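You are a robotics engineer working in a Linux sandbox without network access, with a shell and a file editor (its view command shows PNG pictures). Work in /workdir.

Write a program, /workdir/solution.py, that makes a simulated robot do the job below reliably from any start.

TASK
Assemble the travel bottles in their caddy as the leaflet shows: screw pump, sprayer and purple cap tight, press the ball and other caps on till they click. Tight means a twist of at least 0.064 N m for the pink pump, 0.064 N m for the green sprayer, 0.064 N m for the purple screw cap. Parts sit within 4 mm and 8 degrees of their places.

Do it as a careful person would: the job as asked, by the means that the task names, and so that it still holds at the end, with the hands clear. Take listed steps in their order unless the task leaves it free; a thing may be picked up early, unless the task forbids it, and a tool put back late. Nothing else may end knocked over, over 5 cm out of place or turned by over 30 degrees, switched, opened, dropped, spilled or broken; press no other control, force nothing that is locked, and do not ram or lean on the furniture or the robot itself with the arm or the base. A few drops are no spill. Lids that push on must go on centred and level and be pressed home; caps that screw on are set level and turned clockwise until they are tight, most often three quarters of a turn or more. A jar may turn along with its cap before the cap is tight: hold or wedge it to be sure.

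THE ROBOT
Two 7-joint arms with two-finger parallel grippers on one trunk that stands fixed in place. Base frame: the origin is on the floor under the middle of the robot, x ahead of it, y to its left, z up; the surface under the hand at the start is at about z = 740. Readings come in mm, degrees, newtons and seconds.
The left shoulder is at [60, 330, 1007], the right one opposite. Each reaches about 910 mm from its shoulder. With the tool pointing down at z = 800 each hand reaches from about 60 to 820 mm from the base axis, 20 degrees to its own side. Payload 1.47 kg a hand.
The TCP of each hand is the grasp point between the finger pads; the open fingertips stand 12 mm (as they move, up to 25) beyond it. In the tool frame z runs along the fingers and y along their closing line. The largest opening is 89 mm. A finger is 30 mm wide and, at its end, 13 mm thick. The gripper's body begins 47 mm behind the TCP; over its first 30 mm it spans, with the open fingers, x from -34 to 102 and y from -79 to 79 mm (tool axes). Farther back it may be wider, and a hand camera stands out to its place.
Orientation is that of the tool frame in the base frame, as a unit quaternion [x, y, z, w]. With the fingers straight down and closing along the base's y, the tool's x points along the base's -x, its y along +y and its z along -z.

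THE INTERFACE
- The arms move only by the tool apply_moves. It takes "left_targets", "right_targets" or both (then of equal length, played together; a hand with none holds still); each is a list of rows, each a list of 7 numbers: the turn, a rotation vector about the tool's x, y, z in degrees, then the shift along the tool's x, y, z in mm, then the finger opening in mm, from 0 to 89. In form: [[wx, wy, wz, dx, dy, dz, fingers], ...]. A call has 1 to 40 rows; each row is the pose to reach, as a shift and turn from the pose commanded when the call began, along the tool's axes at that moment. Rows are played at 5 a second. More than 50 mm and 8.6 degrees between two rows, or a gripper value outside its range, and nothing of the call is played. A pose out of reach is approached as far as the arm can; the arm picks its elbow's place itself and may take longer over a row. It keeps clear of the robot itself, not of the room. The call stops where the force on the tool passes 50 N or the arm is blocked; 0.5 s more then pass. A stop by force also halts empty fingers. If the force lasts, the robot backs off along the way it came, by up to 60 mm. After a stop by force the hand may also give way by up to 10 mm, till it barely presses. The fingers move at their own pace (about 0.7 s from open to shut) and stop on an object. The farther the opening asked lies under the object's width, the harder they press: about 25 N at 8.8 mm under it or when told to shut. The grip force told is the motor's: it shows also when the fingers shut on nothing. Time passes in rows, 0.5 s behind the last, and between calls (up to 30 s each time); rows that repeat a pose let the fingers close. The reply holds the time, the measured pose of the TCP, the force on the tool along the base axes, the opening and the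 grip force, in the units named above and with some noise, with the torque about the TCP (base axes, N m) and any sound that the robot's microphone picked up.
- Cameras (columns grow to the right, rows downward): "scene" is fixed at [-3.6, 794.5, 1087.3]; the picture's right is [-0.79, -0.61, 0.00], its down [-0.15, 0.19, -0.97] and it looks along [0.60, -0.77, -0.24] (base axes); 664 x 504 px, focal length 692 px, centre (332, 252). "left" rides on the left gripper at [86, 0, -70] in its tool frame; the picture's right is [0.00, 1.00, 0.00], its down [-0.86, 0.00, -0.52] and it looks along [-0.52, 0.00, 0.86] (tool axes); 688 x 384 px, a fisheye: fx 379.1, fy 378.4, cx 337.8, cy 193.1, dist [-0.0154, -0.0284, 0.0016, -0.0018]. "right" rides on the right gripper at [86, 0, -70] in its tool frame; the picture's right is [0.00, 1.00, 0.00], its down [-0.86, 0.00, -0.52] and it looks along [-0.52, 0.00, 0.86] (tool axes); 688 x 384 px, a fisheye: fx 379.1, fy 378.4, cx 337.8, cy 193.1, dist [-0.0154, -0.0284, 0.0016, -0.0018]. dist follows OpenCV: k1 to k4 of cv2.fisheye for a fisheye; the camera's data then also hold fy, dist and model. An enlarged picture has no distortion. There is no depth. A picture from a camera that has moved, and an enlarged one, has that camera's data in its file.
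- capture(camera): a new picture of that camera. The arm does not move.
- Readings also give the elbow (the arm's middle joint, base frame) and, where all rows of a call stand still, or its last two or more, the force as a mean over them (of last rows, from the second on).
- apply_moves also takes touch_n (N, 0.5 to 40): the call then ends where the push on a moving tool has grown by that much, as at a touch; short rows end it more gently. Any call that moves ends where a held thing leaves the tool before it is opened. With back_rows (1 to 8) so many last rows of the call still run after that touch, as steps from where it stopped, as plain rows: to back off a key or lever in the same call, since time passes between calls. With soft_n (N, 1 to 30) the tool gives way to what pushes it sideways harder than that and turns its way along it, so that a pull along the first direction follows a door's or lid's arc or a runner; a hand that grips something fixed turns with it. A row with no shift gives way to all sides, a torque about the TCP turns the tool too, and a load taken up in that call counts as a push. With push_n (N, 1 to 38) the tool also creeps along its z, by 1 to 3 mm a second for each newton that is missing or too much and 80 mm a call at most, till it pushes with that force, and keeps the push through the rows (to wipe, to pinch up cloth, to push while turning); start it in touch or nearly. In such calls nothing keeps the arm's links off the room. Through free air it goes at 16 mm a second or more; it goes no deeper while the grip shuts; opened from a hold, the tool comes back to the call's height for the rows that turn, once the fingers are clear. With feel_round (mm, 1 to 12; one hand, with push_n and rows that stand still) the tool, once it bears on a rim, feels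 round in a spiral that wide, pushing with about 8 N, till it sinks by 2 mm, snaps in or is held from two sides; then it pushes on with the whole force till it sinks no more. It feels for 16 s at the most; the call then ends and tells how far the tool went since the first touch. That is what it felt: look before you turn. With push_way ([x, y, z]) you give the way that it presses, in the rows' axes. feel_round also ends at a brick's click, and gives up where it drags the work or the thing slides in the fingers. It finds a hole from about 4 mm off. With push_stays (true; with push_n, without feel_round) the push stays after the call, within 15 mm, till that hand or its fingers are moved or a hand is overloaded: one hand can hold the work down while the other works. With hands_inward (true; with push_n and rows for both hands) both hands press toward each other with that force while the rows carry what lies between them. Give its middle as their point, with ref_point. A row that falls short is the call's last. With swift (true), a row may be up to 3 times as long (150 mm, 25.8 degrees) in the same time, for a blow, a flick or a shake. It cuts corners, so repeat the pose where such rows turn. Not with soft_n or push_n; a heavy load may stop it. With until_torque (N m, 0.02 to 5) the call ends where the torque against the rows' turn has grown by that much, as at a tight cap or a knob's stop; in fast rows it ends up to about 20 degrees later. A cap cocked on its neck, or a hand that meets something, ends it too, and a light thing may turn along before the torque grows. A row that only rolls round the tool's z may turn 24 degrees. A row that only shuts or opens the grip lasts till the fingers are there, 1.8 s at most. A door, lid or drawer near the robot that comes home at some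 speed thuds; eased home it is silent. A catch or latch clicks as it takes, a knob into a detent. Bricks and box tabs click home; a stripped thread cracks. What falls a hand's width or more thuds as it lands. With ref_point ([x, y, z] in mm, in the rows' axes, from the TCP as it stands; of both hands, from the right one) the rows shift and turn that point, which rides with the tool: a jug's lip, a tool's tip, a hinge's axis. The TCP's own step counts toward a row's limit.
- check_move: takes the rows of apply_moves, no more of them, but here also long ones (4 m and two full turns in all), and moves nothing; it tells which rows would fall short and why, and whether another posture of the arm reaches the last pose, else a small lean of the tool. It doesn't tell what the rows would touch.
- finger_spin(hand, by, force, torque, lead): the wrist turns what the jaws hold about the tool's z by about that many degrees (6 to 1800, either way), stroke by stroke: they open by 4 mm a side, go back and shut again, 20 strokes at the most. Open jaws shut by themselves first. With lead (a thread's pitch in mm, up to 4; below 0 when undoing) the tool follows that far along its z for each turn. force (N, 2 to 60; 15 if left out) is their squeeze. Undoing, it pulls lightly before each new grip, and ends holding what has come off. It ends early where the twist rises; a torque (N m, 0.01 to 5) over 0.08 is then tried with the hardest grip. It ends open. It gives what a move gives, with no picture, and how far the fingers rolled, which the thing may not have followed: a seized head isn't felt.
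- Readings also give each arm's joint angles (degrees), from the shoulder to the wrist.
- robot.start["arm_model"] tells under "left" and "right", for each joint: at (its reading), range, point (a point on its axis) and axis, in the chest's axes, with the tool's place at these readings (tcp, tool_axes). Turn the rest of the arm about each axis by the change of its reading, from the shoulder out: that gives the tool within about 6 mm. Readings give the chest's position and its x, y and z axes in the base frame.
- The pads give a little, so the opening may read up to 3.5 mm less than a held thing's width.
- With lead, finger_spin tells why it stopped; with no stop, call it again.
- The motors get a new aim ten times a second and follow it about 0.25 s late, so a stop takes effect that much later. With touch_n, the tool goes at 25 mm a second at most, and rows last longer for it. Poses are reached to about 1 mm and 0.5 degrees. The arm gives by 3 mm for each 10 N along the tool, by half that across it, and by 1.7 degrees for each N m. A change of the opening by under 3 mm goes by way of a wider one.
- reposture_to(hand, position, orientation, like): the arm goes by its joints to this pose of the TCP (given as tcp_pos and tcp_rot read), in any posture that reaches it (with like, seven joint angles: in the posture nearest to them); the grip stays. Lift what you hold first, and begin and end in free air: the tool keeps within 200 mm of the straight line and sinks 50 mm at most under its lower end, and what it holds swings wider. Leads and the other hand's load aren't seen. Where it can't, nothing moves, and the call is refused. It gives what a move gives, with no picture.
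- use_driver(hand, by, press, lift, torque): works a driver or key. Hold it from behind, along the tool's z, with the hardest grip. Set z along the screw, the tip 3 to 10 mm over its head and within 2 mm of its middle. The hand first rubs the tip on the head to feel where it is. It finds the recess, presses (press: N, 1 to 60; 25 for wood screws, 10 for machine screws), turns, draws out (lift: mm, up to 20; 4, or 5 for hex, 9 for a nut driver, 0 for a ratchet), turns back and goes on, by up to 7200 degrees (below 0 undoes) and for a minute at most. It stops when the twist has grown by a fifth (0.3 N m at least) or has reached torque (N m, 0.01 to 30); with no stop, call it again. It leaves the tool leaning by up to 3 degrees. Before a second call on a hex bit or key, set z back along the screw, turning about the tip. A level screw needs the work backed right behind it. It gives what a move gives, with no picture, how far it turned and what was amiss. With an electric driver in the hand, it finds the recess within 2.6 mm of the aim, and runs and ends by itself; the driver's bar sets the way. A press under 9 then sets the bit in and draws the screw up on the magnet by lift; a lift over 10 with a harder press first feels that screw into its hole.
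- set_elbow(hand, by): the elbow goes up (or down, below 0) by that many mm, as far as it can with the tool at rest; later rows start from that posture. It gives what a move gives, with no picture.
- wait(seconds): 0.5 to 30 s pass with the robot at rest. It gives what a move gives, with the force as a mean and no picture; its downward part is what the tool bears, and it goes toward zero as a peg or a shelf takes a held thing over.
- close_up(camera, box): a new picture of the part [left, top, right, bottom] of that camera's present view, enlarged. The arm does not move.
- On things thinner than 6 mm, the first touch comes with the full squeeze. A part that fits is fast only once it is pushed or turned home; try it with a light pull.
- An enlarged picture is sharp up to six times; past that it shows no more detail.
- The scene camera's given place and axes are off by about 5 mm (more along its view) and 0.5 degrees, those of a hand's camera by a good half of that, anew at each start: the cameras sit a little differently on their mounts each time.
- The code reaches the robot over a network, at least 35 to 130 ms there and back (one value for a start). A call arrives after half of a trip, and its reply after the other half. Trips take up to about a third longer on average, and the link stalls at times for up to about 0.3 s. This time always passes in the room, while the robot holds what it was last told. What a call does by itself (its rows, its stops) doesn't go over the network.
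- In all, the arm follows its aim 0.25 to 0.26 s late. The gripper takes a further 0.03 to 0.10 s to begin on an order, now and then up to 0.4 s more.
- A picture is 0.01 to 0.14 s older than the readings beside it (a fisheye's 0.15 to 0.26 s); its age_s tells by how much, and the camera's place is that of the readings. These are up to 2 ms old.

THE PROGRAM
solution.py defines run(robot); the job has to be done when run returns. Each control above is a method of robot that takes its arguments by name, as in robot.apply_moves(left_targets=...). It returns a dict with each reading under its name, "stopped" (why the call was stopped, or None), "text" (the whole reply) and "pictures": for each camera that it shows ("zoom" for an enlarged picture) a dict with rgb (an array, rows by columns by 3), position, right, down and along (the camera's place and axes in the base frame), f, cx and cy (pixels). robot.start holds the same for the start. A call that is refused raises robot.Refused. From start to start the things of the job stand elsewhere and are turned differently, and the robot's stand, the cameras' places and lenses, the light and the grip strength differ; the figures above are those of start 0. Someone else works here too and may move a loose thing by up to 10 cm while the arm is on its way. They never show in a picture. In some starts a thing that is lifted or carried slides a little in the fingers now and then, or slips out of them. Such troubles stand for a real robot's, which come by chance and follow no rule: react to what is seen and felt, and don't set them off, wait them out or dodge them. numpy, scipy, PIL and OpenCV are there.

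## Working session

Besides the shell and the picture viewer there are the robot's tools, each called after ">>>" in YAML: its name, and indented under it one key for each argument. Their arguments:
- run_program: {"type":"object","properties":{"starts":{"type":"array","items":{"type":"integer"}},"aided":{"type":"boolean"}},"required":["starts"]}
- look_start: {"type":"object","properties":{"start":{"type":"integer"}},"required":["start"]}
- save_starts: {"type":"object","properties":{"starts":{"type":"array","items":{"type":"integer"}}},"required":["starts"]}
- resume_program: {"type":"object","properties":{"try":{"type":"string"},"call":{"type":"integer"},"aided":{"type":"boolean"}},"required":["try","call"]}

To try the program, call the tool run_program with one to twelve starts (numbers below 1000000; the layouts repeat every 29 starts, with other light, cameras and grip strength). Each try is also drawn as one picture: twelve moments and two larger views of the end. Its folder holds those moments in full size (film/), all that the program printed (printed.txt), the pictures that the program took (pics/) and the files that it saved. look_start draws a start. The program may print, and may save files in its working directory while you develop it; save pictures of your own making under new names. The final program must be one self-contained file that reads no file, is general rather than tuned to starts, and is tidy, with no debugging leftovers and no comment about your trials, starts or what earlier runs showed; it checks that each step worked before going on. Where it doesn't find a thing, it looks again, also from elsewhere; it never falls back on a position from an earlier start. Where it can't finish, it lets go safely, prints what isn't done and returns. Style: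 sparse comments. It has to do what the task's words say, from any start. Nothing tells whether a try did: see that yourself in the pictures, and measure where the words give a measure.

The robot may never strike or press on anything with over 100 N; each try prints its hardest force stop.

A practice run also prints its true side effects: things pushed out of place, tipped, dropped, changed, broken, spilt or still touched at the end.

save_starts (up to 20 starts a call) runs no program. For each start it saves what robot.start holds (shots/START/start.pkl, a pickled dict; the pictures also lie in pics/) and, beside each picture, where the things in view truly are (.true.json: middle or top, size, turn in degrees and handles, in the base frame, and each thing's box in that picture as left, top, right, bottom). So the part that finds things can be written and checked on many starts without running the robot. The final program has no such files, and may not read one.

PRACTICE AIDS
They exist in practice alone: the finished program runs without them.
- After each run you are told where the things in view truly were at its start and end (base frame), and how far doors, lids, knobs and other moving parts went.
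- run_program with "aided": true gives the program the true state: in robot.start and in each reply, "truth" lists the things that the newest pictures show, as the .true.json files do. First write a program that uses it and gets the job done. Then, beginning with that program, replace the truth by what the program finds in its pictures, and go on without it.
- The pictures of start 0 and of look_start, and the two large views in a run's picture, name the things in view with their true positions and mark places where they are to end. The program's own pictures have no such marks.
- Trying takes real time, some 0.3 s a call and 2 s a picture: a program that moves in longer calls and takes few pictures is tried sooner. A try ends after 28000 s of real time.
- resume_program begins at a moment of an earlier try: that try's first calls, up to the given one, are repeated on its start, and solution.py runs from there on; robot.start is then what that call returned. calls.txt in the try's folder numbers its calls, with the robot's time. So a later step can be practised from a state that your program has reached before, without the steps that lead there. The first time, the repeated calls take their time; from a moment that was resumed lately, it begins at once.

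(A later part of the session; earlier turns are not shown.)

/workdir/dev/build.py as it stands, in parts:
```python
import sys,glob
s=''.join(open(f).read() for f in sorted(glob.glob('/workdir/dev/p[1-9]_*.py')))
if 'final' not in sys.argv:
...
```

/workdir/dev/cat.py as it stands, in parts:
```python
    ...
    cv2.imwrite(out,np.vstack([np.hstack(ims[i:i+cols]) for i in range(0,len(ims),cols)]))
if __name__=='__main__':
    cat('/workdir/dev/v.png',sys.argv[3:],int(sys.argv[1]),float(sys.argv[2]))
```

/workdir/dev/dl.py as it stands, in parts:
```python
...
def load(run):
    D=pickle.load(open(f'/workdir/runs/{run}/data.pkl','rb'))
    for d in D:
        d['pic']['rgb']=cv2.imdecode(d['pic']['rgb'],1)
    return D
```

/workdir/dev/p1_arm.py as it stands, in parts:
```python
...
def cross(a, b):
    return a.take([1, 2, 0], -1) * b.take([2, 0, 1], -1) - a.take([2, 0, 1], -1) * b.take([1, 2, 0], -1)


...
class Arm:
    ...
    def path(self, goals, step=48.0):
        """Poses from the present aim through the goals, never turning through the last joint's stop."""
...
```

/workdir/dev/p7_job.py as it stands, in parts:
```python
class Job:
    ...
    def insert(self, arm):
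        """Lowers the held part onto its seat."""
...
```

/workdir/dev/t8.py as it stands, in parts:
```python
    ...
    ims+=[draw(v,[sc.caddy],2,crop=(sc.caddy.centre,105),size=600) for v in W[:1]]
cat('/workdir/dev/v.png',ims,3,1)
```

```bash
cd /workdir; grep -v "found" runs/017_start62/log.txt | cut -c1-230 | sed -n 22,140p
```

```text
  = first_survey None cpu 14.6
 > mount pink bottle
  > plan pink bottle pink bottle
   = plan (0.00,18,(left,left)) cpu 0.3
  > examine left pink bottle 
   > route left [561.6 247.3 921. ] yaw-9/lean0
    #28 l 9  t41 [560.6 246.6 919.3] F [ 0.3  0.4 -0.3] Tz -0.01 w 88.8 g 0.0 j [122 -38 -98 110 -41  70  29] 
   > route left [528.4 252.8 916.6] yaw58/lean15
    #32 l 6  t44 [527.7 253.1 916.4] F [ 0.3 -0.6  0.6] Tz -0.01 w 88.8 g 0.1 j [ 88 -20 -77 134 -32  39  91] 
   = examine (v30,v34) cpu 0.2
  > check_loose (v30,v34) pink bottle
   fit pink bottle [30, 34] like 0.62 moved [ 0.5 -0.8  0.1] p[561.9 246.5 747.8] tilt 0.2 az -0 ERR[ 0.  -1.4 -0.2] truetilt 0
   fit pink bottle [30, 34] like 0.61 moved [0.  0.  0.1] p[562.  246.6 747.7] tilt 0.0 az -0 ERR[ 0.  -1.4 -0.3] truetilt 0
  > plan pink bottle pink bottle
   = plan (0.00,19,(left,left)) cpu 0.2
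  > take pink bottle left 19
   > route left [562.  246.6 862.6] yaw-9/lean0
    #38 l 6  t47 [561.5 246.5 862.8] F [-0.5 -0.4  0.9] Tz -0.03 w 44.4 g 0.0 j [ 126  -40 -106  114  -45   62   30] 
   > close_on left pink bottle [562.  246.6 802.6] yaw-9/lean0
    #39 l 2 {'touch_n': 4.0} t50 [562.4 246.7 801.6] F [ 0.2 -0.5 -1.1] Tz 0.0 w 44.4 g 0.1 j [ 130  -45 -114  116  -52   56   34] 
    #40 l 1  t51 [562.5 246.7 801.8] F [ 0.6  1.1 -0.8] Tz 0.0 w 33.6 g 28.3 j [ 130  -45 -114  116  -52   56   34] 
   #41 l 4  t52 [561.9 247.5 862.5] F [-0.1  0.4  0. ] Tz 0.0 w 33.6 g 28.4 j [ 125  -40 -105  114  -45   62   30] 
  > put_on left
   > hover left
    > route left [502.1  60.1 845.9] yaw-121/lean0
     #44 l 15  t56 [502.4  59.1 846.3] F [ 0.1 -0.3 -0.5] Tz 0.05 w 33.6 g 27.8 j [146 -58 -97 110 -61  73 -51] 
    > route left [502.7  60.3 845.9] yaw-31/lean0
     #48 l 5  t59 [502.8  60.8 845.8] F [ 0.5  0.  -0.1] Tz -0.01 w 33.6 g 28.1 j [ 148  -46 -106  112  -50   63   33] 
    > check_load left v50
     fit pink bottle [50] like 0.56 moved [-0.7 -0.9  0.4] p[501.2  60.6 792.2] tilt 1.3 az 149 ERR[-0.1 -0.8  0.2] truetilt 0
     = check_load 1.23 cpu 0.1
    > check_caddy (v46,v50) pink (pink bottle,pink bottle)
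     fit caddy [46, 50] like 0.52 moved [-0.3  0.3 -0.2] p[507.2   1.6 747.6] tilt 0.0 az -85 ERR[-0.8 -0.4 -0.4] truetilt 0
   > insert left
    #51 l 1  t61 [501.6  60.3 846.3] F [ 0.3 -0.5 -0.7] Tz 0.0 w 33.6 g 28.2 j [ 148  -45 -106  114  -51   62   34] 
    #52 l 1 {'touch_n': 3.0} t62 [502.4  60.4 832.9] F [ 0.5  0.  -0.7] Tz 0.0 w 33.6 g 28.2 j [ 149  -46 -107  114  -53   60   35] 
    #53 l 2  t63 [502.3  61.4 833.4] F [-0.6  0.4 -1. ] Tz 0.01 w 33.6 g 28.0 j [ 149  -46 -107  114  -53   60   34] 
    #54 l 2  t64 [502.3  61.3 833.4] F [-0.3 -0.2 -0.5] Tz -0.01 w 33.6 g 27.6 j [ 149  -46 -107  114  -53   60   34] 
    #55 l 2  t65 [501.8  60.4 833.2] F [ 0.4  0.6 -0.8] Tz -0.01 w 33.6 g 27.7 j [ 149  -46 -107  114  -53   60   35] 
    #56 l 2  t66 [502.   61.2 834.2] F [ 0.   0.1 -0.5] Tz -0.05 w 33.6 g 27.7 j [ 149  -46 -107  114  -52   60   34] 
    #57 l 2  t67 [503.1  60.7 832.9] F [ 0.6  0.1 -0.1] Tz -0.02 w 33.6 g 28.4 j [ 149  -46 -107  114  -53   60   34] 
    #58 l 2  t68 [501.6  60.5 833. ] F [ 0.4 -0.5  0. ] Tz 0.0 w 33.6 g 28.3 j [ 149  -46 -107  114  -53   60   35] 
    #59 l 36 {'push_n': 4.0} t76 [502.2  60.5 805.8] F [-0.4 -0.2  3. ] Tz 0.02 w 33.6 g 27.7 j [ 151  -48 -111  114  -56   58   36] 
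   > release left pink bottle [ 0.  0. 50.]
    #60 l 1  t76 [502.   60.2 804.8] F [-0.1 -0.4  0.4] Tz -0.01 w 44.4 g 0.1 j [ 151  -48 -111  114  -56   58   36] 
    #61 l 3  t78 [502.6  61.  854.6] F [-0.1  0.2 -0.4] Tz 0.04 w 44.4 g 0.0 j [ 147  -45 -105  113  -50   63   33] 
  = mount None cpu 1.5
 > mount green bottle
  > plan green bottle green bottle
   = plan (0.00,18,(left,left)) cpu 0.2
  > examine left green bottle 
   > route left [646.7 288.1 920.7] yaw-4/lean0
    #63 l 8  t80 [646.4 288.3 920. ] F [ 0.   0.2 -0.2] Tz -0.02 w 44.4 g 0.1 j [ 135  -46 -111   89  -44   76   26] 
   > route left [613.2 290.5 916.3] yaw63/lean15
    #67 l 6  t83 [611.7 291.2 915.2] F [ 0.1 -1.   0.1] Tz 0.03 w 44.4 g 0.1 j [ 119  -26 -109  117  -36   44   93] 
   = examine (v65,v69) cpu 0.1
  > check_loose (v65,v69) green bottle
   fit green bottle [65, 69] like 0.57 moved [ 1.1 -0.5  0.4] p[648.  287.5 747.8] tilt 0.4 az 5 ERR[ 0.8 -1.4 -0.2] truetilt 0
   fit green bottle [65, 69] like 0.58 moved [-0.1  0.1  0.2] p[647.7 287.7 747.8] tilt 0.0 az 0 ERR[ 0.7 -1.3 -0.2] truetilt 0
  > plan green bottle green bottle
   = plan (0.00,19,(left,left)) cpu 0.3
  > take green bottle left 19
   > route left [647.7 287.7 862.7] yaw-4/lean0
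    #73 l 6  t86 [645.8 287.3 861.6] F [-0.6  0.  -0.1] Tz 0.03 w 44.4 g 0.1 j [ 136  -50 -114   93  -48   69   28] 
   > close_on left green bottle [647.7 287.7 802.7] yaw-4/lean0
    #74 l 2 {'touch_n': 4.0} t89 [648.3 288.4 802.3] F [0.3 0.5 0. ] Tz 0.01 w 44.4 g 0.0 j [ 138  -55 -119   95  -53   64   30] 
    #75 l 2  t90 [647.7 287.6 803.2] F [-0.2  0.4  1.1] Tz -0.05 w 44.4 g 0.1 j [ 138  -54 -118   95  -53   64   30] 
    #76 l 1  t92 [647.7 287.5 803.3] F [ 0.  -0.1 -0.6] Tz -0.02 w 33.6 g 28.2 j [ 138  -54 -118   95  -53   64   30] 
   #77 l 3  t93 [647.4 288.9 862.6] F [ 0.5  0.2 -0.7] Tz 0.0 w 33.6 g 28.1 j [ 136  -50 -114   93  -48   70   28] 
  > put_on left
   > hover left
    > route left [507.2   1.6 847.1] yaw54/lean0
     #80 l 14  t96 [507.3   2.6 847.1] F [ 0.4  0.4 -0.4] Tz 0.0 w 33.6 g 27.8 j [ 167  -39 -122  104  -39   59  115] 
    > route left [507.2   1.5 847.1] yaw-36/lean0
     #84 l 5  t99 [508.    0.7 847.6] F [-0.2 -0.4 -0.3] Tz 0.01 w 33.6 g 28.0 j [ 161  -51 -109  102  -53   68   33] 
    > check_load left v86
     fit green bottle [86] like 0.53 moved [-0.5 -0.6 -0.7] p[507.1   0.7 791.5] tilt 1.2 az 144 ERR[-0.4 -0.8 -0.5] truetilt 0
     = check_load 1.15 cpu 0.1
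    > check_caddy (v82,v86) green (green bottle,green bottle)
     fit caddy [82, 86] like 0.46 moved [ 0.3 -1.2 -0.1] p[507.5   0.3 747.6] tilt 0.0 az -84 ERR[-0.5 -0.7 -0.4] truetilt 0
   > insert left
    #87 l 1  t102 [507.1   1.  847.9] F [-0.5  0.3 -0.8] Tz 0.01 w 33.6 g 27.7 j [ 160  -51 -108  104  -53   66   33] 
    #88 l 1 {'touch_n': 3.0} t102 [506.7   0.2 834.9] F [-0.6 -1.   0.5] Tz 0.02 w 33.6 g 28.2 j [ 160  -52 -109  104  -54   65   33] 
    #89 l 2  t104 [508.3   0.  836.5] F [0.3 0.2 0.5] Tz 0.02 w 33.6 g 27.8 j [ 160  -52 -109  104  -54   66   33] 
    #90 l 2  t104 [506.8   1.2 834.7] F [-0.5 -0.6 -0.1] Tz 0.03 w 33.6 g 27.8 j [ 160  -52 -109  104  -54   65   33] 
    #91 l 2  t105 [507.8   0.5 836.7] F [ 0.8  0.  -0.7] Tz -0.01 w 33.6 g 28.2 j [ 160  -52 -109  104  -54   66   33] 
    #92 l 2  t106 [506.9   1.2 835.5] F [-0.7 -0.4 -0.4] Tz 0.0 w 33.6 g 28.3 j [ 160  -52 -109  104  -54   65   33] 
    #93 l 2  t107 [507.1  -0.  835.5] F [ 0.8 -0.5 -0.9] Tz 0.02 w 33.6 g 27.3 j [ 160  -52 -109  104  -54   65   33] 
    #94 l 2  t108 [507.   -0.1 835.5] F [ 0.1  0.  -0.6] Tz -0.01 w 33.6 g 27.7 j [ 160  -52 -109  104  -54   65   33] 
    #95 l 36 {'push_n': 4.0} t116 [507.3  -0.3 807.2] F [-0.3  0.4  4.1] Tz 0.02 w 33.6 g 27.8 j [ 162  -54 -112  104  -57   63   35] 
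   > release left green bottle [ 0.  0. 50.]
    #96 l 1  t117 [507.3   0.1 805. ] F [-0.1 -0.2 -1. ] Tz 0.0 w 43.8 g 0.1 j [ 162  -54 -112  104  -57   63   35] 
    #97 l 3  t118 [506.9   0.9 854.9] F [ 0.3 -0.6  0.4] Tz 0.02 w 43.8 g 0.0 j [ 159  -50 -107  103  -53   67   33] 
  = mount None cpu 1.5
 > mount purple bottle
  > plan purple bottle purple bottle
   = plan (0.00,19,(left,left)) cpu 0.3
  > examine left purple bottle 
   > route left [661.5 202.3 908.3] yaw-12/lean15
    #99 l 8  t121 [660.3 202.8 909. ] F [ 0.  -0.3  0.3] Tz 0.04 w 43.8 g 0.1 j [ 135  -46 -107  101  -56   57   33] 
   > route left [661.5 202.3 908.3] yaw78/lean15
    #103 l 5  t123 [660.5 203.2 907.5] F [0.3 1.2 1. ] Tz 0.01 w 43.8 g 0.1 j [ 142  -36 -119  102  -43   50  117] 
   = examine (v101,v105) cpu 0.1
  > check_loose (v101,v105) purple bottle
   fit purple bottle [101, 105] like 0.42 moved [ 0.7  0.1 -0.4] p[694.9 195.7 739. ] tilt 0.8 az 2 ERR[ 0.2 -0.7 -1. ] truetilt 0
   fit purple bottle [101, 105] like 0.40 moved [ 0.3 -0.2 -0.2] p[695.4 195.2 739.4] tilt 0.0 az 0 ERR[ 0.4 -0.8 -0.6] truetilt 0
  > plan purple bottle purple bottle
   = plan (0.00,18,(left,left)) cpu 0.2
  > take purple bottle left 18
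   > route left [695.4 195.2 859.1] yaw-42/lean0
    #109 l 8  t127 [695.  196.8 858.7] F [0.6 0.8 0.4] Tz 0.01 w 43.8 g 0.1 j [ 154  -61 -114   73  -55   79   -4] 
   > close_on left purple bottle [695.4 195.2 799.1] yaw-42/lean0
    #110 l 2 {'touch_n': 4.0} t130 [694.6 194.5 800.2] F [ 0.1 -0.2  0.3] Tz -0.01 w 43.8 g 0.1 j [ 154  -66 -116   75  -58   73   -3] 
    #111 l 2  t131 [696.1 194.9 798.6] F [ 0.  -0.4  0.1] Tz 0.01 w 43.8 g 0.1 j [ 155  -66 -116   75  -59   73   -3] 
    #112 l 1  t132 [696.6 194.7 799. ] F [-1.  -1.2  2.5] Tz 0.0 w 34.1 g 27.6 j [ 155  -66 -116   74  -58   74   -3] 
   #113 l 4  t134 [695.2 195.3 858.1] F [-0.1  0.   0.4] Tz 0.04 w 34.1 g 27.8 j [ 155  -62 -113   72  -56   80   -4] 
  > put_on left
   > hover left
    > route left [514.  -58.  851.2] yaw49/lean0
```

```bash
cd /workdir; grep -v "found" runs/017_start62/log.txt | cut -c1-215 | sed -n '/mount pink pump/,/mount green sprayer/p' | sed 's/ j \[.*\]//' | grep -v -E "^ *(=|> plan)"; tail -22 runs/017_start62/log.txt | cut -c1-260;  tail -22 runs/017_start59/log.txt | cut -c1-260
```

```text
 > mount pink pump
  > examine left pink pump 
   > route left [387.2 129.1 890.1] yaw-32/lean0
    #129 l 9  t157 [385.3 129.  887.4] F [-0.8 -0.6 -0.4] Tz -0.02 w 43.6 g 0.0 
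   > route left [358.5 146.7 885.7] yaw36/lean15
    #133 l 6  t160 [357.8 146.7 884.5] F [0.5 1.3 0.1] Tz 0.03 w 43.6 g 0.2 
  > check_loose (v131,v135) pink pump
   fit pink pump [131, 135] like 0.67 moved [3.3 0.8 1.6] p[391.  125.  762.9] tilt 97.9 az 96 ERR[ 0.6 -0.4  1.7] truetilt 94
  > take pink pump left 194
   > route left [388.7 148.6 836.6] yaw-84/lean63
    #139 l 14  t165 [388.7 148.2 835.5] F [0.8 0.1 0.8] Tz -0.01 w 34.4 g 0.1 
   > close_on left pink pump [388.7 148.6 776.6] yaw-84/lean63
    #140 l 2 {'touch_n': 4.0} t168 [387.8 148.8 776.1] F [0.8 0.5 0. ] Tz 0.02 w 34.4 g 0.1 
    #141 l 2  t169 [389.3 148.9 776.1] F [-0.4 -0.2  0.8] Tz 0.02 w 34.4 g 0.0 
    #142 l 1  t170 [389.3 148.9 776.1] F [-0.8  0.2 -0.1] Tz 0.02 w 24.6 g 27.6 
   #143 l 3  t171 [389.  149.1 836.4] F [ 0.1 -0.7 -1.1] Tz 0.01 w 24.6 g 27.7 
  > put_on left
   > hover left
    > route left [506.6  42.5 915.8] yaw-77/lean35
     #146 l 22  t177 [506.7  42.3 915.3] F [-0.1 -0.8  0.6] Tz 0.02 w 24.6 g 28.3 
    > route left [517.1  66.2 915.8] yaw28/lean35
     #150 l 13  t182 [517.6  66.7 915.6] F [1.3 0.  1.1] Tz 0.04 w 24.6 g 28.1 
    > check_load left v152
     fit pink pump [152] like 0.29 moved [ 0.2 -0.5  1. ] p[503.1  58.4 894. ] tilt 3.1 az 27 ERR[ 0.8 -0.8 -0.5] truetilt 5
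    > check_caddy (v148,v152) pink (pink pump,pink pump)
     fit caddy [148, 152] like 0.69 moved [-0.1 -0.2  0.5] p[507.7  -1.1 747.8] tilt 0.0 az -84 ERR[-0.3 -1.1 -0.2] truetilt 0
     fit pink bottle [148, 152] like 0.78 moved [ 0.  0. -0.] p[501.9  58.1 751.8] tilt 0.0 az -0 ERR[-0.1 -1.9 -0.2] truetilt 0
   > insert left
    #153 l 1  t185 [515.6  65.  914.6] F [-0.6  0.  -0.6] Tz 0.0 w 24.6 g 28.3 
    #154 l 2 {'touch_n': 3.0} t188 [515.7  65.3 853.7] F [-1.2  0.6 -0.5] Tz 0.01 w 24.6 g 27.7 
    #155 l 18 {'push_n': 4.0} t192 [516.2  65.6 843.7] F [0.1 1.1 3.4] Tz -0.03 w 24.6 g 28.2 
   > release left pink pump [ 0.  0. 50.]
    #156 l 1  t193 [516.2  65.7 843.8] F [ 1.   0.3 -0.2] Tz 0.03 w 34.6 g 0.1 
    #157 l 3  t194 [514.9  65.  892.5] F [-1.1 -0.2 -0.7] Tz 0.0 w 34.6 g 0.1 
 > fasten pink pump
  > examine left pink pump 
   > route left [501.9  58.1 946.8] yaw13/lean0
    #159 l 6  t196 [501.2  57.9 945.6] F [ 0.3 -0.3  0.2] Tz 0.02 w 34.6 g 0.0 
   > route left [501.9  58.1 946.8] yaw-77/lean0
    #163 l 5  t199 [501.7  58.9 946.1] F [-0.5  0.  -0.8] Tz -0.02 w 34.6 g 0.0 
  > check_mounted (v161,v165) pink pump
   > check_caddy (v161,v165) pink
    fit caddy [161, 165] like 0.55 moved [-1.9 -1.1 -0.4] p[505.8  -2.2 747.4] tilt 0.0 az -84 ERR[-0.2 -1.2 -0.6] truetilt 0
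    fit pink bottle [161, 165] like 0.64 moved [-0.2  0.   0. ] p[499.1  56.9 751.4] tilt 0.0 az -0 ERR[-0.9 -1.1 -0.6] truetilt 0
   fit pink pump [161, 165] like 0.50 moved [-0.   0.2  0.5] p[499.   57.2 821.4] tilt 0.5 az -2 ERR[-1.  -0.8 -0.1] truetilt 0
  > free_turn left pink pump
  > route left [499.1  56.9 893.8] yaw81/lean0
   #167 l 9  t204 [498.1  57.3 893.2] F [ 1.5 -0.7  0.5] Tz 0.02 w 34.6 g 0.0 
  > close_on left pink pump [499.1  56.9 848.8] yaw81/lean0
   #168 l 1 {'touch_n': 4.0} t206 [499.3  56.7 847.8] F [ 1.4 -0.5 -0.8] Tz 0.01 w 34.6 g 0.1 
   #169 l 1  t207 [499.4  56.8 847.8] F [ 0.4 -1.1 -0.9] Tz 0.02 w 24.7 g 28.2 
  > screw left pink pump 225.00
   > stroke left 225.00 15.00
    #170 l 5 {'push_n': 13.0} t208 [500.9  56.5 847.2] F [-2.5  1.1 12.7] Tz -0.02 w 24.7 g 28.1 
    #171 l 15 {'push_n': 13.0, 'until_torque': 0.1} t212 [501.6  56.8 845.5] F [-0.7  1.9 10.4] Tz 0.01 w 24.7 g 27.8 
   #172 l 1  t213 [501.6  56.8 845.7] F [-0.1 -0.7  0.1] Tz -0.03 w 34.9 g 0.1 
   #175 l 5  t216 [499.7  55.8 838.9] F [ 0.4  0.3 -0.6] Tz -0.02 w 34.9 g 0.0 
   #178 l 5  t219 [499.5  56.2 839. ] F [-0.3 -0.3 -0.7] Tz -0.01 w 34.9 g 0.1 
   > check_mounted (v174,v177) pink pump
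    > check_caddy (v174,v177) pink
     fit caddy [174, 177] like 0.46 moved [-0.1  0.6 -1. ] p[505.7  -1.6 746.4] tilt 0.0 az -85 ERR[-1.3 -0.6 -1.6] truetilt 0
     fit pink bottle [174, 177] like 0.55 moved [-0.1  0.4 -0.5] p[500.1  58.  750. ] tilt 0.0 az 0 ERR[-0.9 -0.  -2. ] truetilt 0
    fit pink pump [174, 177] like 0.45 moved [ 0.3  0.  -1.1] p[500.3  58.  818.8] tilt 0.3 az 1 ERR[-0.7 -0.1 -1.7] truetilt 0
   > close_on left pink pump [500.1  58.  846.2] yaw55/lean0
    #179 l 1 {'touch_n': 4.0} t220 [500.1  57.8 846.1] F [-0.4  0.5  0.2] Tz -0.02 w 34.9 g 0.0 
    #180 l 1  t222 [500.2  57.8 846.2] F [-0.2 -0.1  0.5] Tz -0.02 w 24.7 g 27.7 
   > stroke left 225.00 15.00
    #181 l 5 {'push_n': 13.0} t223 [501.7  57.7 845.7] F [-3.1 -0.4 12.6] Tz 0.03 w 24.7 g 28.5 
    #182 l 15 {'push_n': 13.0, 'until_torque': 0.1} t227 [502.7  57.5 843.6] F [0.4 0.9 9.5] Tz 0.0 w 24.7 g 28.2 
   #183 l 1  t228 [502.6  57.5 843.8] F [ 0.6  0.2 -0.7] Tz -0.01 w 34.5 g 0.1 
   #186 l 5  t231 [500.8  58.8 837. ] F [0.3 1.5 0. ] Tz 0.03 w 34.5 g 0.0 
   #189 l 5  t233 [500.   58.6 835.9] F [0.5 0.2 1. ] Tz -0.03 w 34.5 g 0.1 
   > check_mounted (v185,v188) pink pump
    > check_caddy (v185,v188) pink
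     fit caddy [185, 188] like 0.47 moved [ 1.9  0.2 -1.1] p[507.6  -1.5 745.4] tilt 0.0 az -84 ERR[-0.4  0.5 -2.6] truetilt 0
     fit pink bottle [185, 188] like 0.61 moved [ 0.2 -0.2 -0.5] p[501.3  57.9 748.4] tilt 0.0 az -0 ERR[-0.7  0.9 -3.6] truetilt 0
    fit pink pump [185, 188] like 0.52 moved [ 0.2 -0.4 -0.4] p[501.6  57.4 816.8] tilt 1.3 az -3 ERR[-0.3  0.3 -1.7] truetilt 0
   > close_on left pink pump [501.3  57.9 844.2] yaw32/lean0
    #190 l 1 {'touch_n': 4.0} t235 [501.3  57.8 844.9] F [-0.3  0.3  0.4] Tz -0.01 w 34.5 g 0.0 
    #191 l 1  t236 [501.1  57.7 844.8] F [ 0.5 -0.4 -0.4] Tz 0.05 w 24.9 g 28.0 
   > stroke left 225.00 15.00
    #192 l 5 {'push_n': 13.0} t238 [502.4  57.  844.1] F [-3.1  1.4 13.3] Tz 0.0 w 24.9 g 28.2 
    #193 l 15 {'push_n': 13.0, 'until_torque': 0.1} t241 [503.8  56.7 842. ] F [-0.6  0.7 11.5] Tz 0.0 w 24.9 g 27.9 
   #194 l 1  t242 [503.6  56.8 842.2] F [-0.4 -0.2  0.8] Tz -0.01 w 34.6 g 0.1 
   #197 l 5  t245 [501.3  58.  834.8] F [0.4 0.8 0.3] Tz -0.02 w 34.6 g 0.1 
   #200 l 5  t248 [501.2  58.4 834.8] F [-0.3  0.1 -0.4] Tz -0.02 w 34.6 g 0.1 
   > check_mounted (v196,v199) pink pump
    > check_caddy (v196,v199) pink
     fit caddy [196, 199] like 0.48 moved [ 2.3  0.5 -1.1] p[509.8  -1.  744.3] tilt 0.0 az -83 ERR[ 1.8  1.  -3.7] truetilt 0
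     fit pink bottle [196, 199] like 0.58 moved [-0.   0.2 -0.4] p[502.5  58.5 746.9] tilt 0.0 az 0 ERR[-0.5  1.5 -5.1] truetilt 0
    fit pink pump [196, 199] like 0.50 moved [ 0.2  0.2 -0.4] p[502.7  58.8 814.9] tilt 0.8 az 0 ERR[-0.2  1.9 -1.6] truetilt 0
   > close_on left pink pump [502.5  58.5 842.3] yaw13/lean0
    #201 l 1 {'touch_n': 4.0} t250 [502.3  58.3 841.9] F [0.3 0.  0.5] Tz -0.01 w 34.6 g 0.1 
    #202 l 1  t251 [502.4  58.1 842. ] F [0.5 0.2 0.7] Tz -0.01 w 25.0 g 27.3 
   > stroke left 225.00 15.00
    #203 l 5 {'push_n': 13.0} t253 [503.9  57.2 841.4] F [-4.2  2.3 11.9] Tz 0.0 w 25.0 g 27.3 
    #204 l 15 {'push_n': 13.0, 'until_torque': 0.1} t254 [503.6  57.1 841.4] F [-0.5  0.2  1.4] Tz 0.03 w 25.0 g 28.0 ['stopped in row 5 (left hand): the torque grew by the amount ask
   > stroke left 30.00 3.00
    #205 l 5 {'push_n': 13.0} t256 [505.   56.5 841.2] F [-4.1  2.2 12.5] Tz -0.04 w 25.0 g 28.2 
    #206 l 10 {'push_n': 13.0, 'until_torque': 0.1} t257 [505.1  57.  841.3] F [-1.   0.9  1.2] Tz 0.02 w 25.0 g 27.3 ['stopped in row 2 (left hand): the torque grew by the amount ask
  #207 l 1  t258 [505.3  57.1 840.4] F [-0.4 -0.4  0.1] Tz -0.01 w 34.8 g 0.1 
  #208 l 2  t259 [505.2  56.8 886.2] F [-0.4  0.  -1.3] Tz 0.01 w 34.8 g 0.2 
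 > mount green sprayer
 > mount roller ball
  > plan roller ball roller ball
   = plan (2.51,25,(left,left)) cpu 9.0
  > examine left roller ball 
   > route right [ 260. -520. 1060.] yaw-44/lean0
    #293 r 15  t381 [ 260.1 -520.  1059.4] F [0.2 0.3 0.4] Tz 0.01 w 34.6 g 0.1 j [ 43 -75 -40 131 -43 112  55] 
   > route left [596.6 -16.8 898. ] yaw-33/lean0
    #295 l 16  t384 [595.7 -16.9 895.4] F [-0.2 -0.2  0.2] Tz 0.02 w 34.9 g 0.1 j [-114  -49  128   74   38   75  -20] 
   > route left [568.4   1.5 893.5] yaw-100/lean15
    #299 l 6  t388 [567.5   2.  891.6] F [0.9 0.  0. ] Tz 0.02 w 34.9 g 0.2 j [-107  -28  135  107   29   41  -87] 
   = examine (v297,v301) cpu 0.3
  > check_loose (v297,v301) roller ball
   fit rack [297, 301] like 0.70 moved [-0.3 -0.1  0.5] p[593.7 -92.3 748.1] tilt 0.0 az -92 ERR[-1.3 -0.3  0.1] truetilt 0
  > plan roller ball roller ball
   #302 check ['right hand would fall short: row 12, 13, 14, 15, 16, 17, 18, 19, 20 (row 12: the arm would meet the other arm; short by 25.0 mm and 3.0 degrees; no clear posture reaches the last pose from here; it does with the tool turned by [26.0, 15.0, 0.0]
   = plan (2.55,25,(left,left)) cpu 9.9
  > take roller ball left 25
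   > route left [596.4 -16.9 848.1] yaw27/lean0
    #306 l 8  t401 [595.3 -17.1 846.7] F [-0.7 -1.3 -0.3] Tz 0.0 w 24.8 g 0.0 j [-110  -55  122   78   47   72   36] 
   > close_on left roller ball [596.4 -16.9 788.1] yaw27/lean0
    #307 l 2 {'touch_n': 4.0} t404 [596.3 -16.4 793.7] F [0.6 0.3 0.1] Tz 0.01 w 24.8 g 0.3 j [-111  -60  125   80   51   67   34] ["stopped in row 2 (left hand): the force on the tool changed by as much as was asked; the commanded pose now lies on the row's l
    !! TROUBLE something is in the way to the roller ball
    #139 l 3  t194 [451.8   2.6 866.6] F [-0.5  0.5  0.8] Tz 0.01 w 43.3 g 0.0 j [  7  17  35 117 -13  49   9] 
   = put_on None cpu 1.8
  = mount None cpu 2.7
 > mount pink pump
  > plan pink pump pink pump
   = plan (3.88,200,(left,left)) cpu 0.7
  > examine left pink pump 
   > route left [ 462.8 -183.7  885.7] yaw-52/lean15
    #141 l 8  t198 [ 464.4 -184.7  882.7] F [-0.6 -0.1  0.6] Tz -0.02 w 43.3 g 0.2 j [ 25  35  33  94 -26  44  16] 
   > route left [ 462.8 -183.7  885.7] yaw38/lean15
    #145 l 5  t200 [ 462.6 -183.   884.7] F [ 0.5  0.2 -0.2] Tz 0.0 w 43.3 g 0.0 j [ 38  30  16  95 -12  40  98] 
   = examine (v143,v147) cpu 0.1
  > check_loose (v143,v147) pink pump
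   fit pink pump [143, 147] like 0.69 moved [-3.   0.3  0.6] p[ 481.4 -214.9  761. ] tilt 91.9 az 100 ERR[-0.6 -0.4 -0.9] truetilt 94
  > plan pink pump pink pump
   = plan (3.79,194,(left,left)) cpu 0.8
  > take pink pump left 194
   > route left [ 477.7 -193.1  837. ] yaw-80/lean57
    #151 l 12  t206 [ 478.8 -192.8  835.8] F [ 0.3  0.6 -0.9] Tz -0.03 w 34.3 g 0.1 j [ -2  58  49 112 -41 -14 -20] 
   > close_on left pink pump [ 477.7 -193.1  777. ] yaw-80/lean57
    #152 l 2 {'touch_n': 4.0} t209 [ 477.5 -200.6  826.3] F [ 0.2 -0.6 -0.3] Tz 0.0 w 34.3 g 0.1 j [  1  58  46 111 -40 -17 -21] ['the left forearm leant on something, up to 57 N', 'hardest press of base, trunk or arm so far: 56 N', 'stops so far: 1', 'stopped
    !! TROUBLE something is in the way to the pink pump
```

```bash
cd /workdir; cat > dev/show.py <<'E'
import sys,pickle,glob,cv2,numpy as np
sys.path.insert(0,'/workdir/dev'); from cat import cat
def rundir(r): return sorted(glob.glob(f'/workdir/runs/*{r}' if 'start' in r else f'/workdir/runs/*_start{r}'))[-1]
def picture(d,n): return cv2.imread([f for f in glob.glob(f'{d}/pics/{n:03d}_*.png')][0])
if __name__=='__main__':
    ims=[]; d=None
    for a in sys.argv[3:]:
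        if a.startswith('s'): d=rundir(a[1:] if 'start' not in a else a[1:]); M={v['n']:v for v in pickle.load(open(d+'/meta.pkl','rb'))['views']}; continue
        n=int(a); im=picture(d,n); s=int(sys.argv[2])/max(im.shape[:2]); im=cv2.resize(im,None,fx=s,fy=s,interpolation=cv2.INTER_AREA if s<1 else cv2.INTER_CUBIC)
        marks=M[n]['marks']
        for k,m in enumerate(marks):
            for u in m.astype(float): cv2.circle(im,tuple((((u+.5)*s-.5)*16).astype(int).tolist()),14,[(0,0,255),(0,255,255),(255,255,0),(0,255,0)][(len(marks)-1-k)%4],-1,cv2.LINE_AA,4)
        cv2.putText(im,a,(4,16),0,.6,(255,255,255),2); ims.append(im)
    cat('/workdir/dev/v.png',ims,int(sys.argv[1]),1)
E
python3 dev/show.py 4 480 s62 131 135 148 152 161 174 46 50
```

```text
Traceback (most recent call last):
  File "/workdir/dev/show.py", line 9, in <module>
    n=int(a); im=picture(d,n); s=int(sys.argv[2])/max(im.shape[:2]); im=cv2.resize(im,None,fx=s,fy=s,interpolation=cv2.INTER_AREA if s<1 else cv2.INTER_CUBIC)
                 ~~~~~~~^^^^^
  File "/workdir/dev/show.py", line 4, in picture
    def picture(d,n): return cv2.imread([f for f in glob.glob(f'{d}/pics/{n:03d}_*.png')][0])
                                        ~~~~~~~~~~~~~~~~~~~~~~~~~~~~~~~~~~~~~~~~~~~~~~~~~^^^
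IndexError: list index out of range
```

View /workdir/dev/v.png

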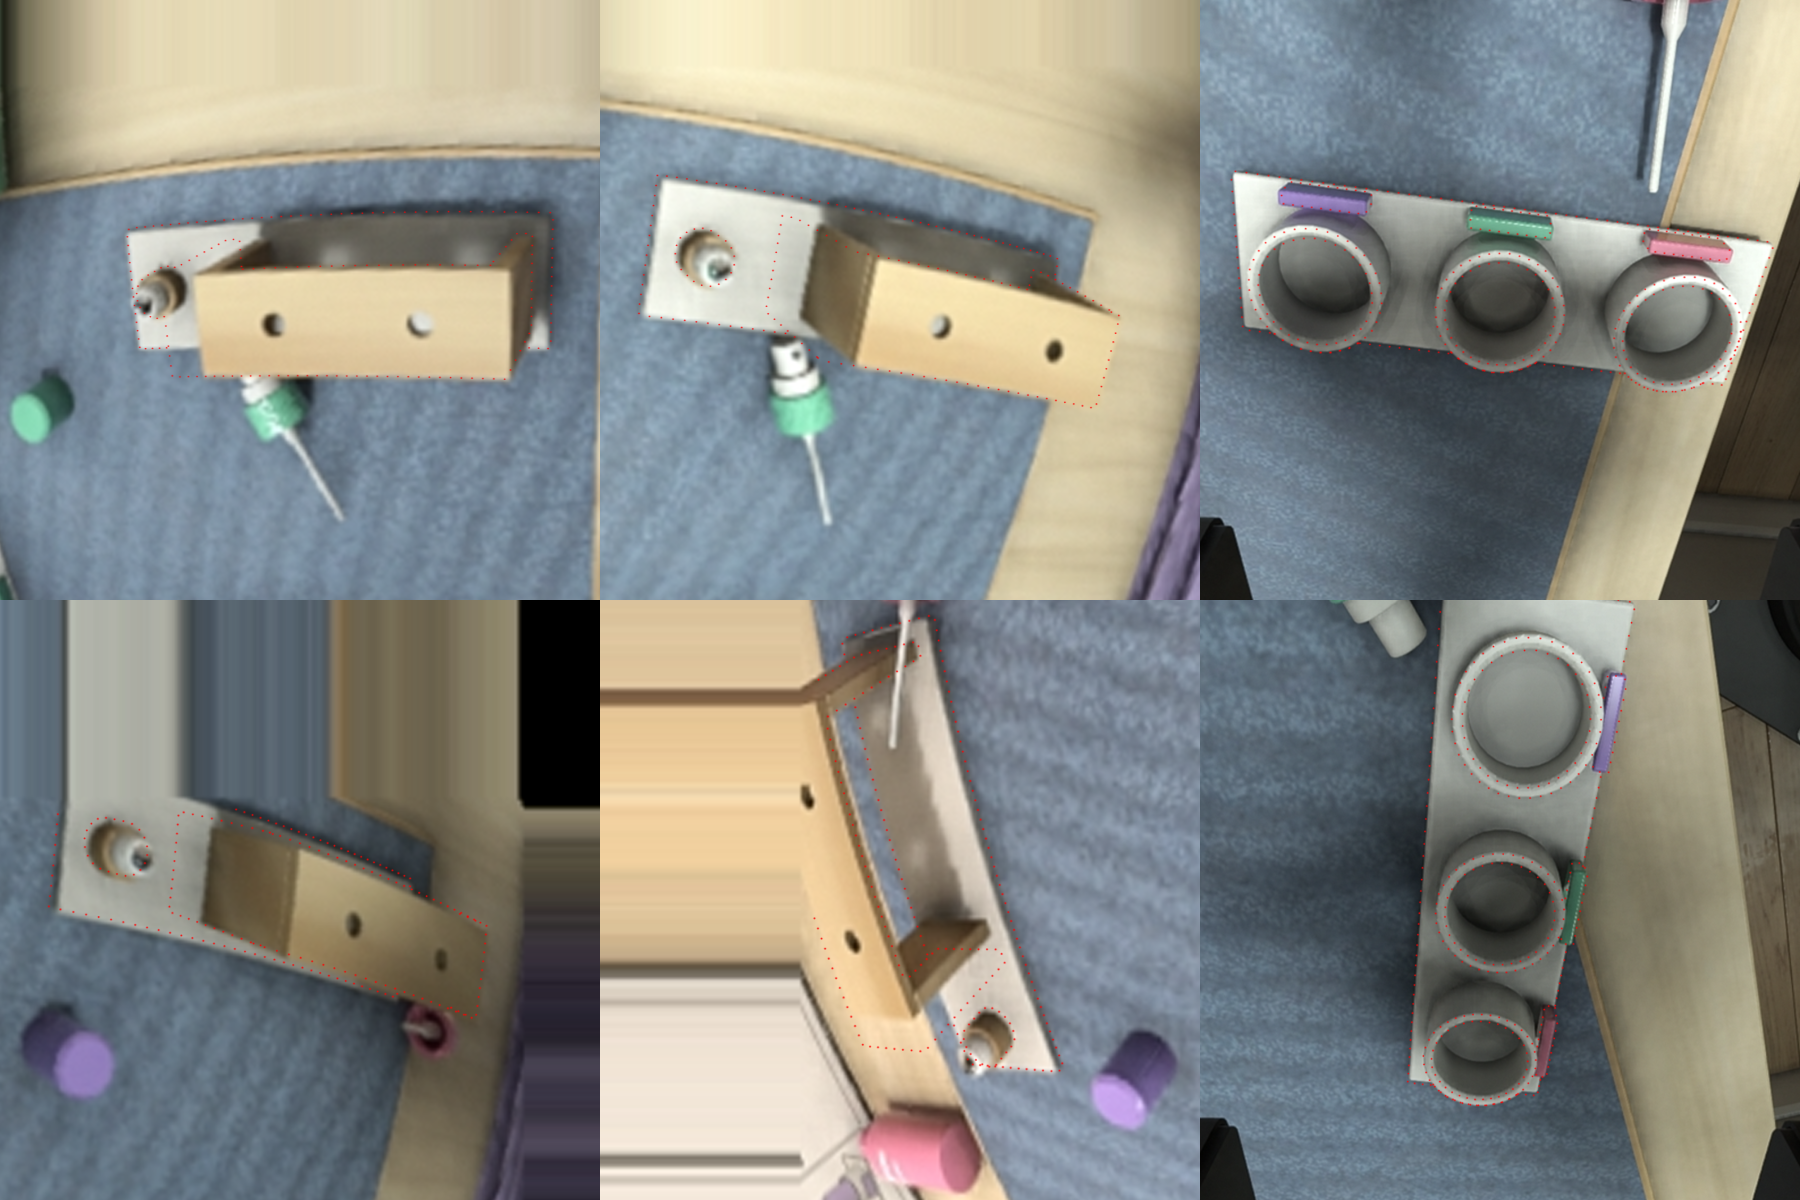

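```bash
cd /workdir; ls runs/017_start62/pics | grep png | tr '\n' ' '; sed -n 1,12p runs/017_start62/calls.txt;  sed -n 26,36p runs/017_start62/calls.txt; python3 -c "
import pickle; print([v['n'] for v in pickle.load(open('runs/017_start62/meta.pkl','rb'))['views']])"
```

```text
000_left.png 000_right.png 000_scene.png 003_left.png 005_right.png 009_left.png 011_right.png 015_left.png 017_right.png 020_left.png 023_right.png 026_left.png 028_right.png 035_zoom.png 040_zoom.png 054_zoom.png 058_zoom.png 077_zoom.png 081_zoom.png 096_zoom.png 101_zoom.png 118_zoom.png 123_zoom.png 138_zoom.png 142_zoom.png 152_zoom.png 157_zoom.png 171_zoom.png 176_zoom.png 186_zoom.png 190_zoom.png 201_zoom.png 204_zoom.png 213_zoom.png 216_zoom.png 225_zoom.png 228_zoom.png 242_zoom.png 246_zoom.png 260_zoom.png 265_zoom.png 277_zoom.png 281_zoom.png 291_zoom.png 294_zoom.png 303_zoom.png 306_zoom.png 314_zoom.png 318_zoom.png 334_zoom.png 338_zoom.png 1 2.0 s apply_moves
2 3.0 s wait
3 3.1 s capture
4 4.1 s wait
5 4.2 s capture
6 6.6 s apply_moves
7 7.7 s wait
8 7.7 s capture
9 8.8 s wait
10 8.8 s capture
11 10.6 s apply_moves
12 11.6 s wait
26 27.7 s apply_moves
27 38.2 s check_move
28 40.6 s apply_moves
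29 41.6 s wait
30 41.7 s close_up
31 41.8 s check_move
32 43.5 s apply_moves
33 44.6 s wait
34 44.6 s close_up
35 45.1 s check_move
36 45.1 s check_move
[0, 0, 3, 5, 8, 10, 13, 15, 18, 20, 23, 25, 30, 34, 46, 50, 65, 69, 82, 86, 101, 105, 118, 122, 131, 135, 148, 152, 161, 165, 174, 177, 185, 188, 196, 199, 212, 216, 229, 233, 244, 248, 257, 260, 268, 271, 279, 282, 297, 301]
```

```bash
cd /workdir; python3 - <<'E'
s=open('dev/show.py').read()
s=s.replace("def picture(d,n): return cv2.imread([f for f in glob.glob(f'{d}/pics/{n:03d}_*.png')][0])",
"""def meta(d):
    m=pickle.load(open(d+'/meta.pkl','rb')); files=sorted((f for f in glob.glob(d+'/pics/*.png') if 'scene' not in f),key=lambda f:(int(f.split('/')[-1].split('_')[0]),f))
    assert len(files)==len(m['views']),(len(files),len(m['views']))
    for v,f in zip(m['views'],files): v['file']=f
    return m""").replace("pickle.load(open(d+'/meta.pkl','rb'))['views']}; continue","meta(d)['views']}; continue").replace("im=picture(d,n)","im=cv2.imread(M[n]['file'])")
open('dev/show.py','w').write(s)
E
python3 dev/show.py 4 480 s62 131 135 148 152 161 174 46 50
```

```text
(no output)
```

View /workdir/dev/v.png

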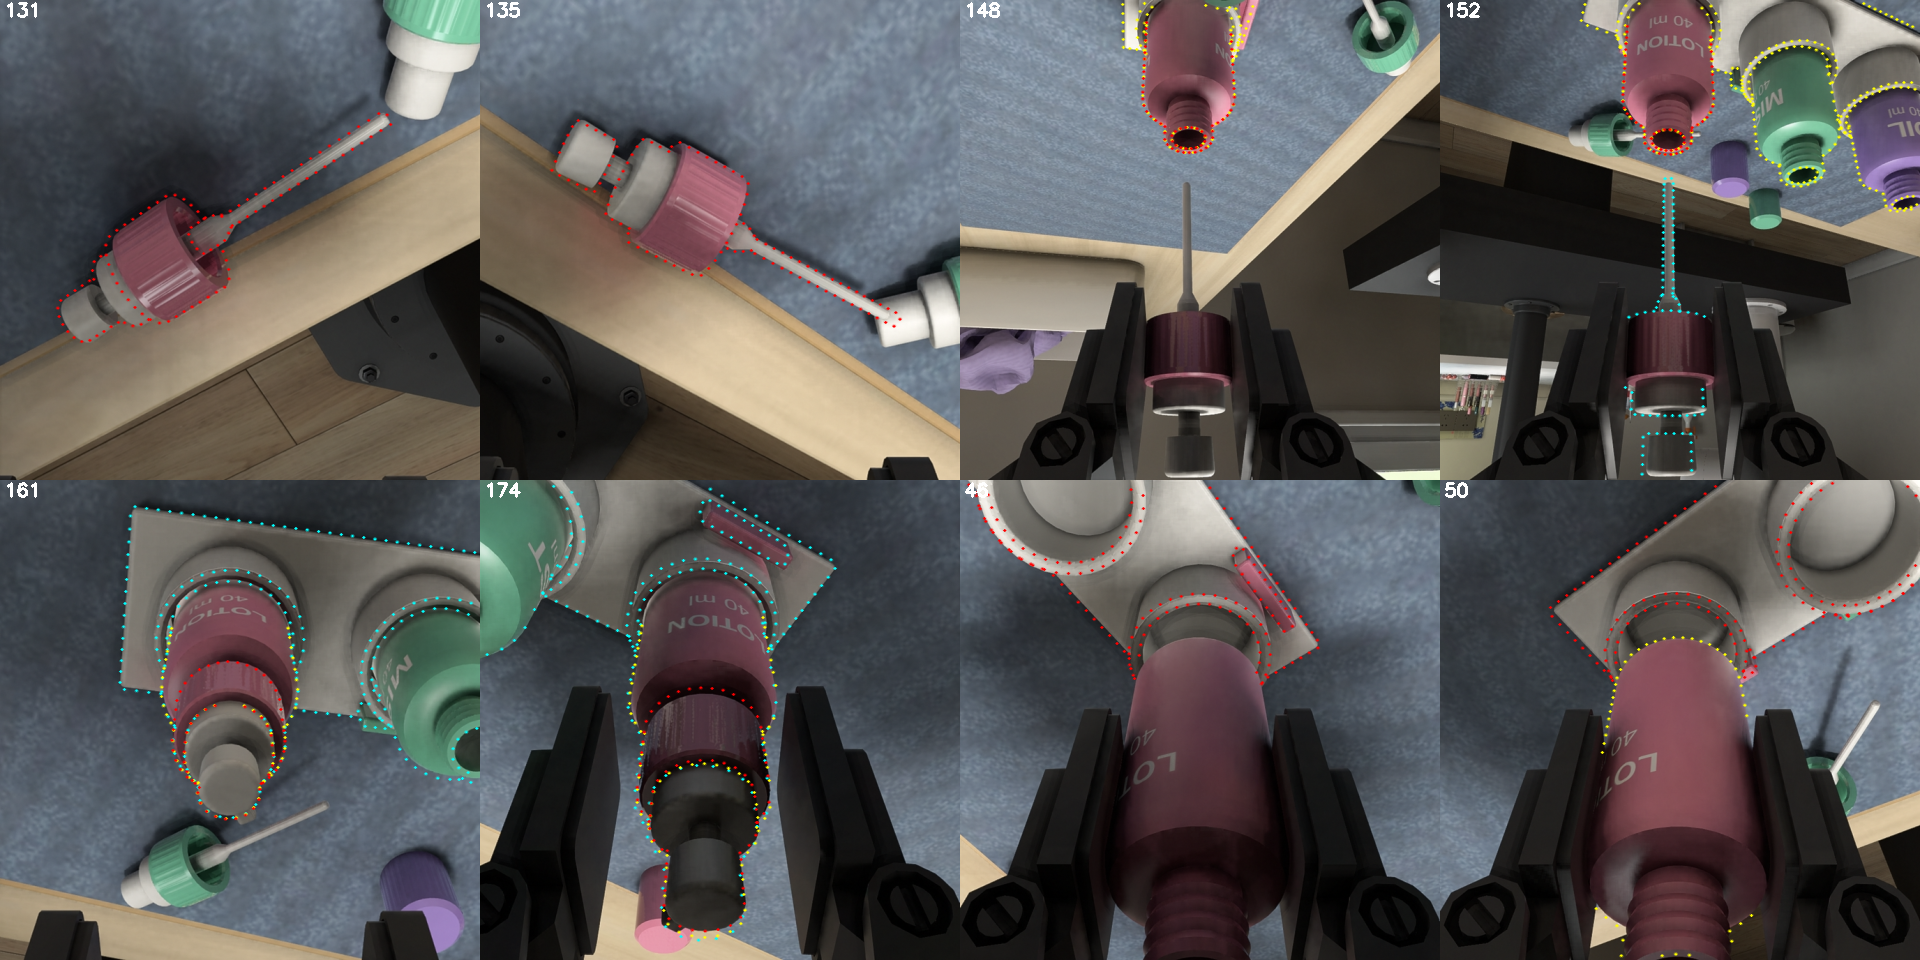

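```bash
cd /workdir; cat > solution.py <<'E'
import numpy as np,pickle
from scipy.spatial.transform import Rotation as Ro
def run(robot):
    rng=np.random.default_rng(1); out=[]
    r=robot.apply_moves(left_targets=[[0,0,0,0,0,30*k,40] for k in (1,2,3,4)])
    r=robot.wait(seconds=.5)
    def mv(tag,d,n=1,ramp=False,**k):
        nonlocal r
        p=np.array(r['left_tcp_pos']); R=Ro.from_quat(r['left_tcp_rot']); q=R.inv().apply(d)
        r=robot.apply_moves(left_targets=[[0,0,0,*(q*((i+1)/n if ramp else 1)).tolist(),40] for i in range(n)],**k)
        a=np.array(r['left_tcp_pos'])-p
        out.append((tag,np.array(d),a,np.array(r['left_tcp_pos']),r['time']))
    for i in range(36): mv('plain',rng.uniform(-1,1,3),2)
    for i in range(16): mv('tiny',rng.uniform(-.25,.25,3),2)
    for i in range(6): mv('zero',np.zeros(3),2)
    for i in range(20): mv('push',rng.uniform(-1,1,3)*[1,1,0],2,push_n=1,push_way=[0,0,(-1)**i])
    for i in range(12): mv('soft',rng.uniform(-1,1,3),2,soft_n=20)
    for i in range(16): mv('down',np.r_[rng.uniform(-1,1,2),-2],2)
    pickle.dump(out,open('out.pkl','wb'))
E
cat > dev/fk.py <<'E'
import pickle,numpy as np
from scipy.spatial.transform import Rotation as Ro
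def fk(model,q):
    P=np.array(model['point']+[model['tcp']],float); A=np.array(model['axis'],float); T=np.array(model['tool_axes'])
    for i in range(7):
        R=Ro.from_rotvec(A[i]*(q[i]-model['at'][i]),degrees=True); P[i+1:]=P[i]+R.apply(P[i+1:]-P[i]); A[i+1:]=R.apply(A[i+1:]) if i<6 else A[i+1:]
    return P+[0,0,1007],A
if __name__=='__main__':
    np.set_printoptions(precision=1,suppress=True)
    m=pickle.load(open('/workdir/shots/1/start.pkl','rb'))['arm_model']['left']
    P,A=fk(m,[1,58,46,111,-40,-17,-21]); print(P); print(A*100)
    for b in ([454,-1,828],[456,60,828],[458,120,828]):
        d=np.array(b)-P[5]; print(np.linalg.norm(d),'along forearm',d@A[4],'along j6',d@A[5],'along j7',(np.array(b)-P[6])@A[6],np.linalg.norm(np.cross(np.array(b)-P[6],A[6])))
    P,A=fk(m,[1,58,46,111,-40,-17,-21]); 
E
python3 dev/fk.py; grep -E "#139|#140" runs/017_start62/log.txt | cut -c1-200
```

```text
[[  60.   330.  1007. ]
 [  60.   330.  1007. ]
 [ 308.5  325.7 1162.3]
 [ 327.1  287.6 1131.4]
 [ 407.9   36.1  900. ]
 [ 407.9   36.1  900. ]
 [ 455.5  -77.2  909.4]
 [ 479.3 -202.   830.1]]
[[   0.     0.  -100. ]
 [   1.7  100.     0. ]
 [ -84.8    1.5  -53. ]
 [  39.3   68.8  -61. ]
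 [  -2.8   67.2   74. ]
 [  89.2   35.1  -28.5]
 [ -15.9   83.3   52.9]]
93.15999428086518 along forearm -79.49871807302709 along j6 48.56334411476479 along j7 20.644043747013807 109.53854740379525
89.7566613292568 along forearm -38.553479060876334 along j6 71.74950897330781 along j7 71.16587288214907 142.72714580846647
121.30549510522938 along forearm 1.7196100544691737 along j6 94.58481861979732 along j7 120.85427385438533 175.77055360762563
    #139 l 14  t165 [388.7 148.2 835.5] F [0.8 0.1 0.8] Tz -0.01 w 34.4 g 0.1 j [  78 -100 -112  154  -69   39  -52] 
    #140 l 2 {'touch_n': 4.0} t168 [387.8 148.8 776.1] F [0.8 0.5 0. ] Tz 0.02 w 34.4 g 0.1 j [  81  -98 -122  151  -71   33  -59] 
```

>>> run_program:
  starts: [62]
  aided: true

```text
start 62: the program ran to its end; ended at 103 s after 108 calls; force stops 0; side effects: none; picture: runs/018_start62/film.png
truly, at the start (base frame, mm): white bottle caddy middle [508.0, 2.0, 762.0], turned -85.0 degrees; pink travel bottle middle [562.0, 248.0, 786.0], turned 48.0 degrees; green travel bottle middle [647.0, 289.0, 786.0], turned -43.0 degrees; purple travel bottle middle [695.0, 196.0, 778.0], turned 27.0 degrees; pink pump middle [388.0, 119.0, 761.0], turned -175.0 degrees; pink bottle cap middle [637.0, 135.0, 762.0], turned 126.0 degrees; green sprayer middle [425.0, 38.0, 761.0], turned -129.0 degrees; green bottle cap middle [381.0, -94.0, 761.0], turned -118.0 degrees; white roller ball middle [597.0, -16.0, 769.0], turned -92.0 degrees; purple screw cap middle [418.0, -32.0, 763.0], turned 164.0 degrees; wooden pump rack middle [595.0, -92.0, 780.0], turned -92.0 degrees; blue felt board middle [515.0, 72.0, 744.0], turned -92.0 degrees; folded lilac t-shirt middle [569.0, -434.0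, 769.0], turned -89.0 degrees; lilac t-shirt middle [647.0, 548.0, 788.0]; white washing basket middle [625.0, 540.0, 785.0], turned -180.0 degrees; folded lilac t-shirt middle [586.0, -429.0, 749.0], turned -91.0 degrees
truly, at the end (base frame, mm): white bottle caddy middle [508.0, 2.0, 762.0], turned -85.0 degrees; pink travel bottle middle [562.0, 248.0, 786.0], turned 48.0 degrees; green travel bottle middle [647.0, 289.0, 786.0], turned -43.0 degrees; purple travel bottle middle [695.0, 196.0, 778.0], turned 27.0 degrees; pink pump middle [388.0, 119.0, 761.0], turned -175.0 degrees; pink bottle cap middle [637.0, 135.0, 762.0], turned 126.0 degrees; green sprayer middle [425.0, 38.0, 761.0], turned -129.0 degrees; green bottle cap middle [381.0, -94.0, 761.0], turned -118.0 degrees; white roller ball middle [597.0, -16.0, 769.0], turned -92.0 degrees; purple screw cap middle [418.0, -32.0, 763.0], turned 164.0 degrees; blue felt board middle [515.0, 72.0, 744.0], turned -92.0 degrees; wooden pump rack middle [595.0, -92.0, 780.0], turned -92.0 degrees; white washing basket middle [625.0, 540.0, 785.0], turned -180.0 degrees; lilac t-shirt middle [647.0, 548.0, 788.0]; folded lilac t-shirt middle [569.0, -434.0, 769.0], turned -89.0 degrees; folded lilac t-shirt middle [586.0, -429.0, 749.0], turned -91.0 degrees
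```

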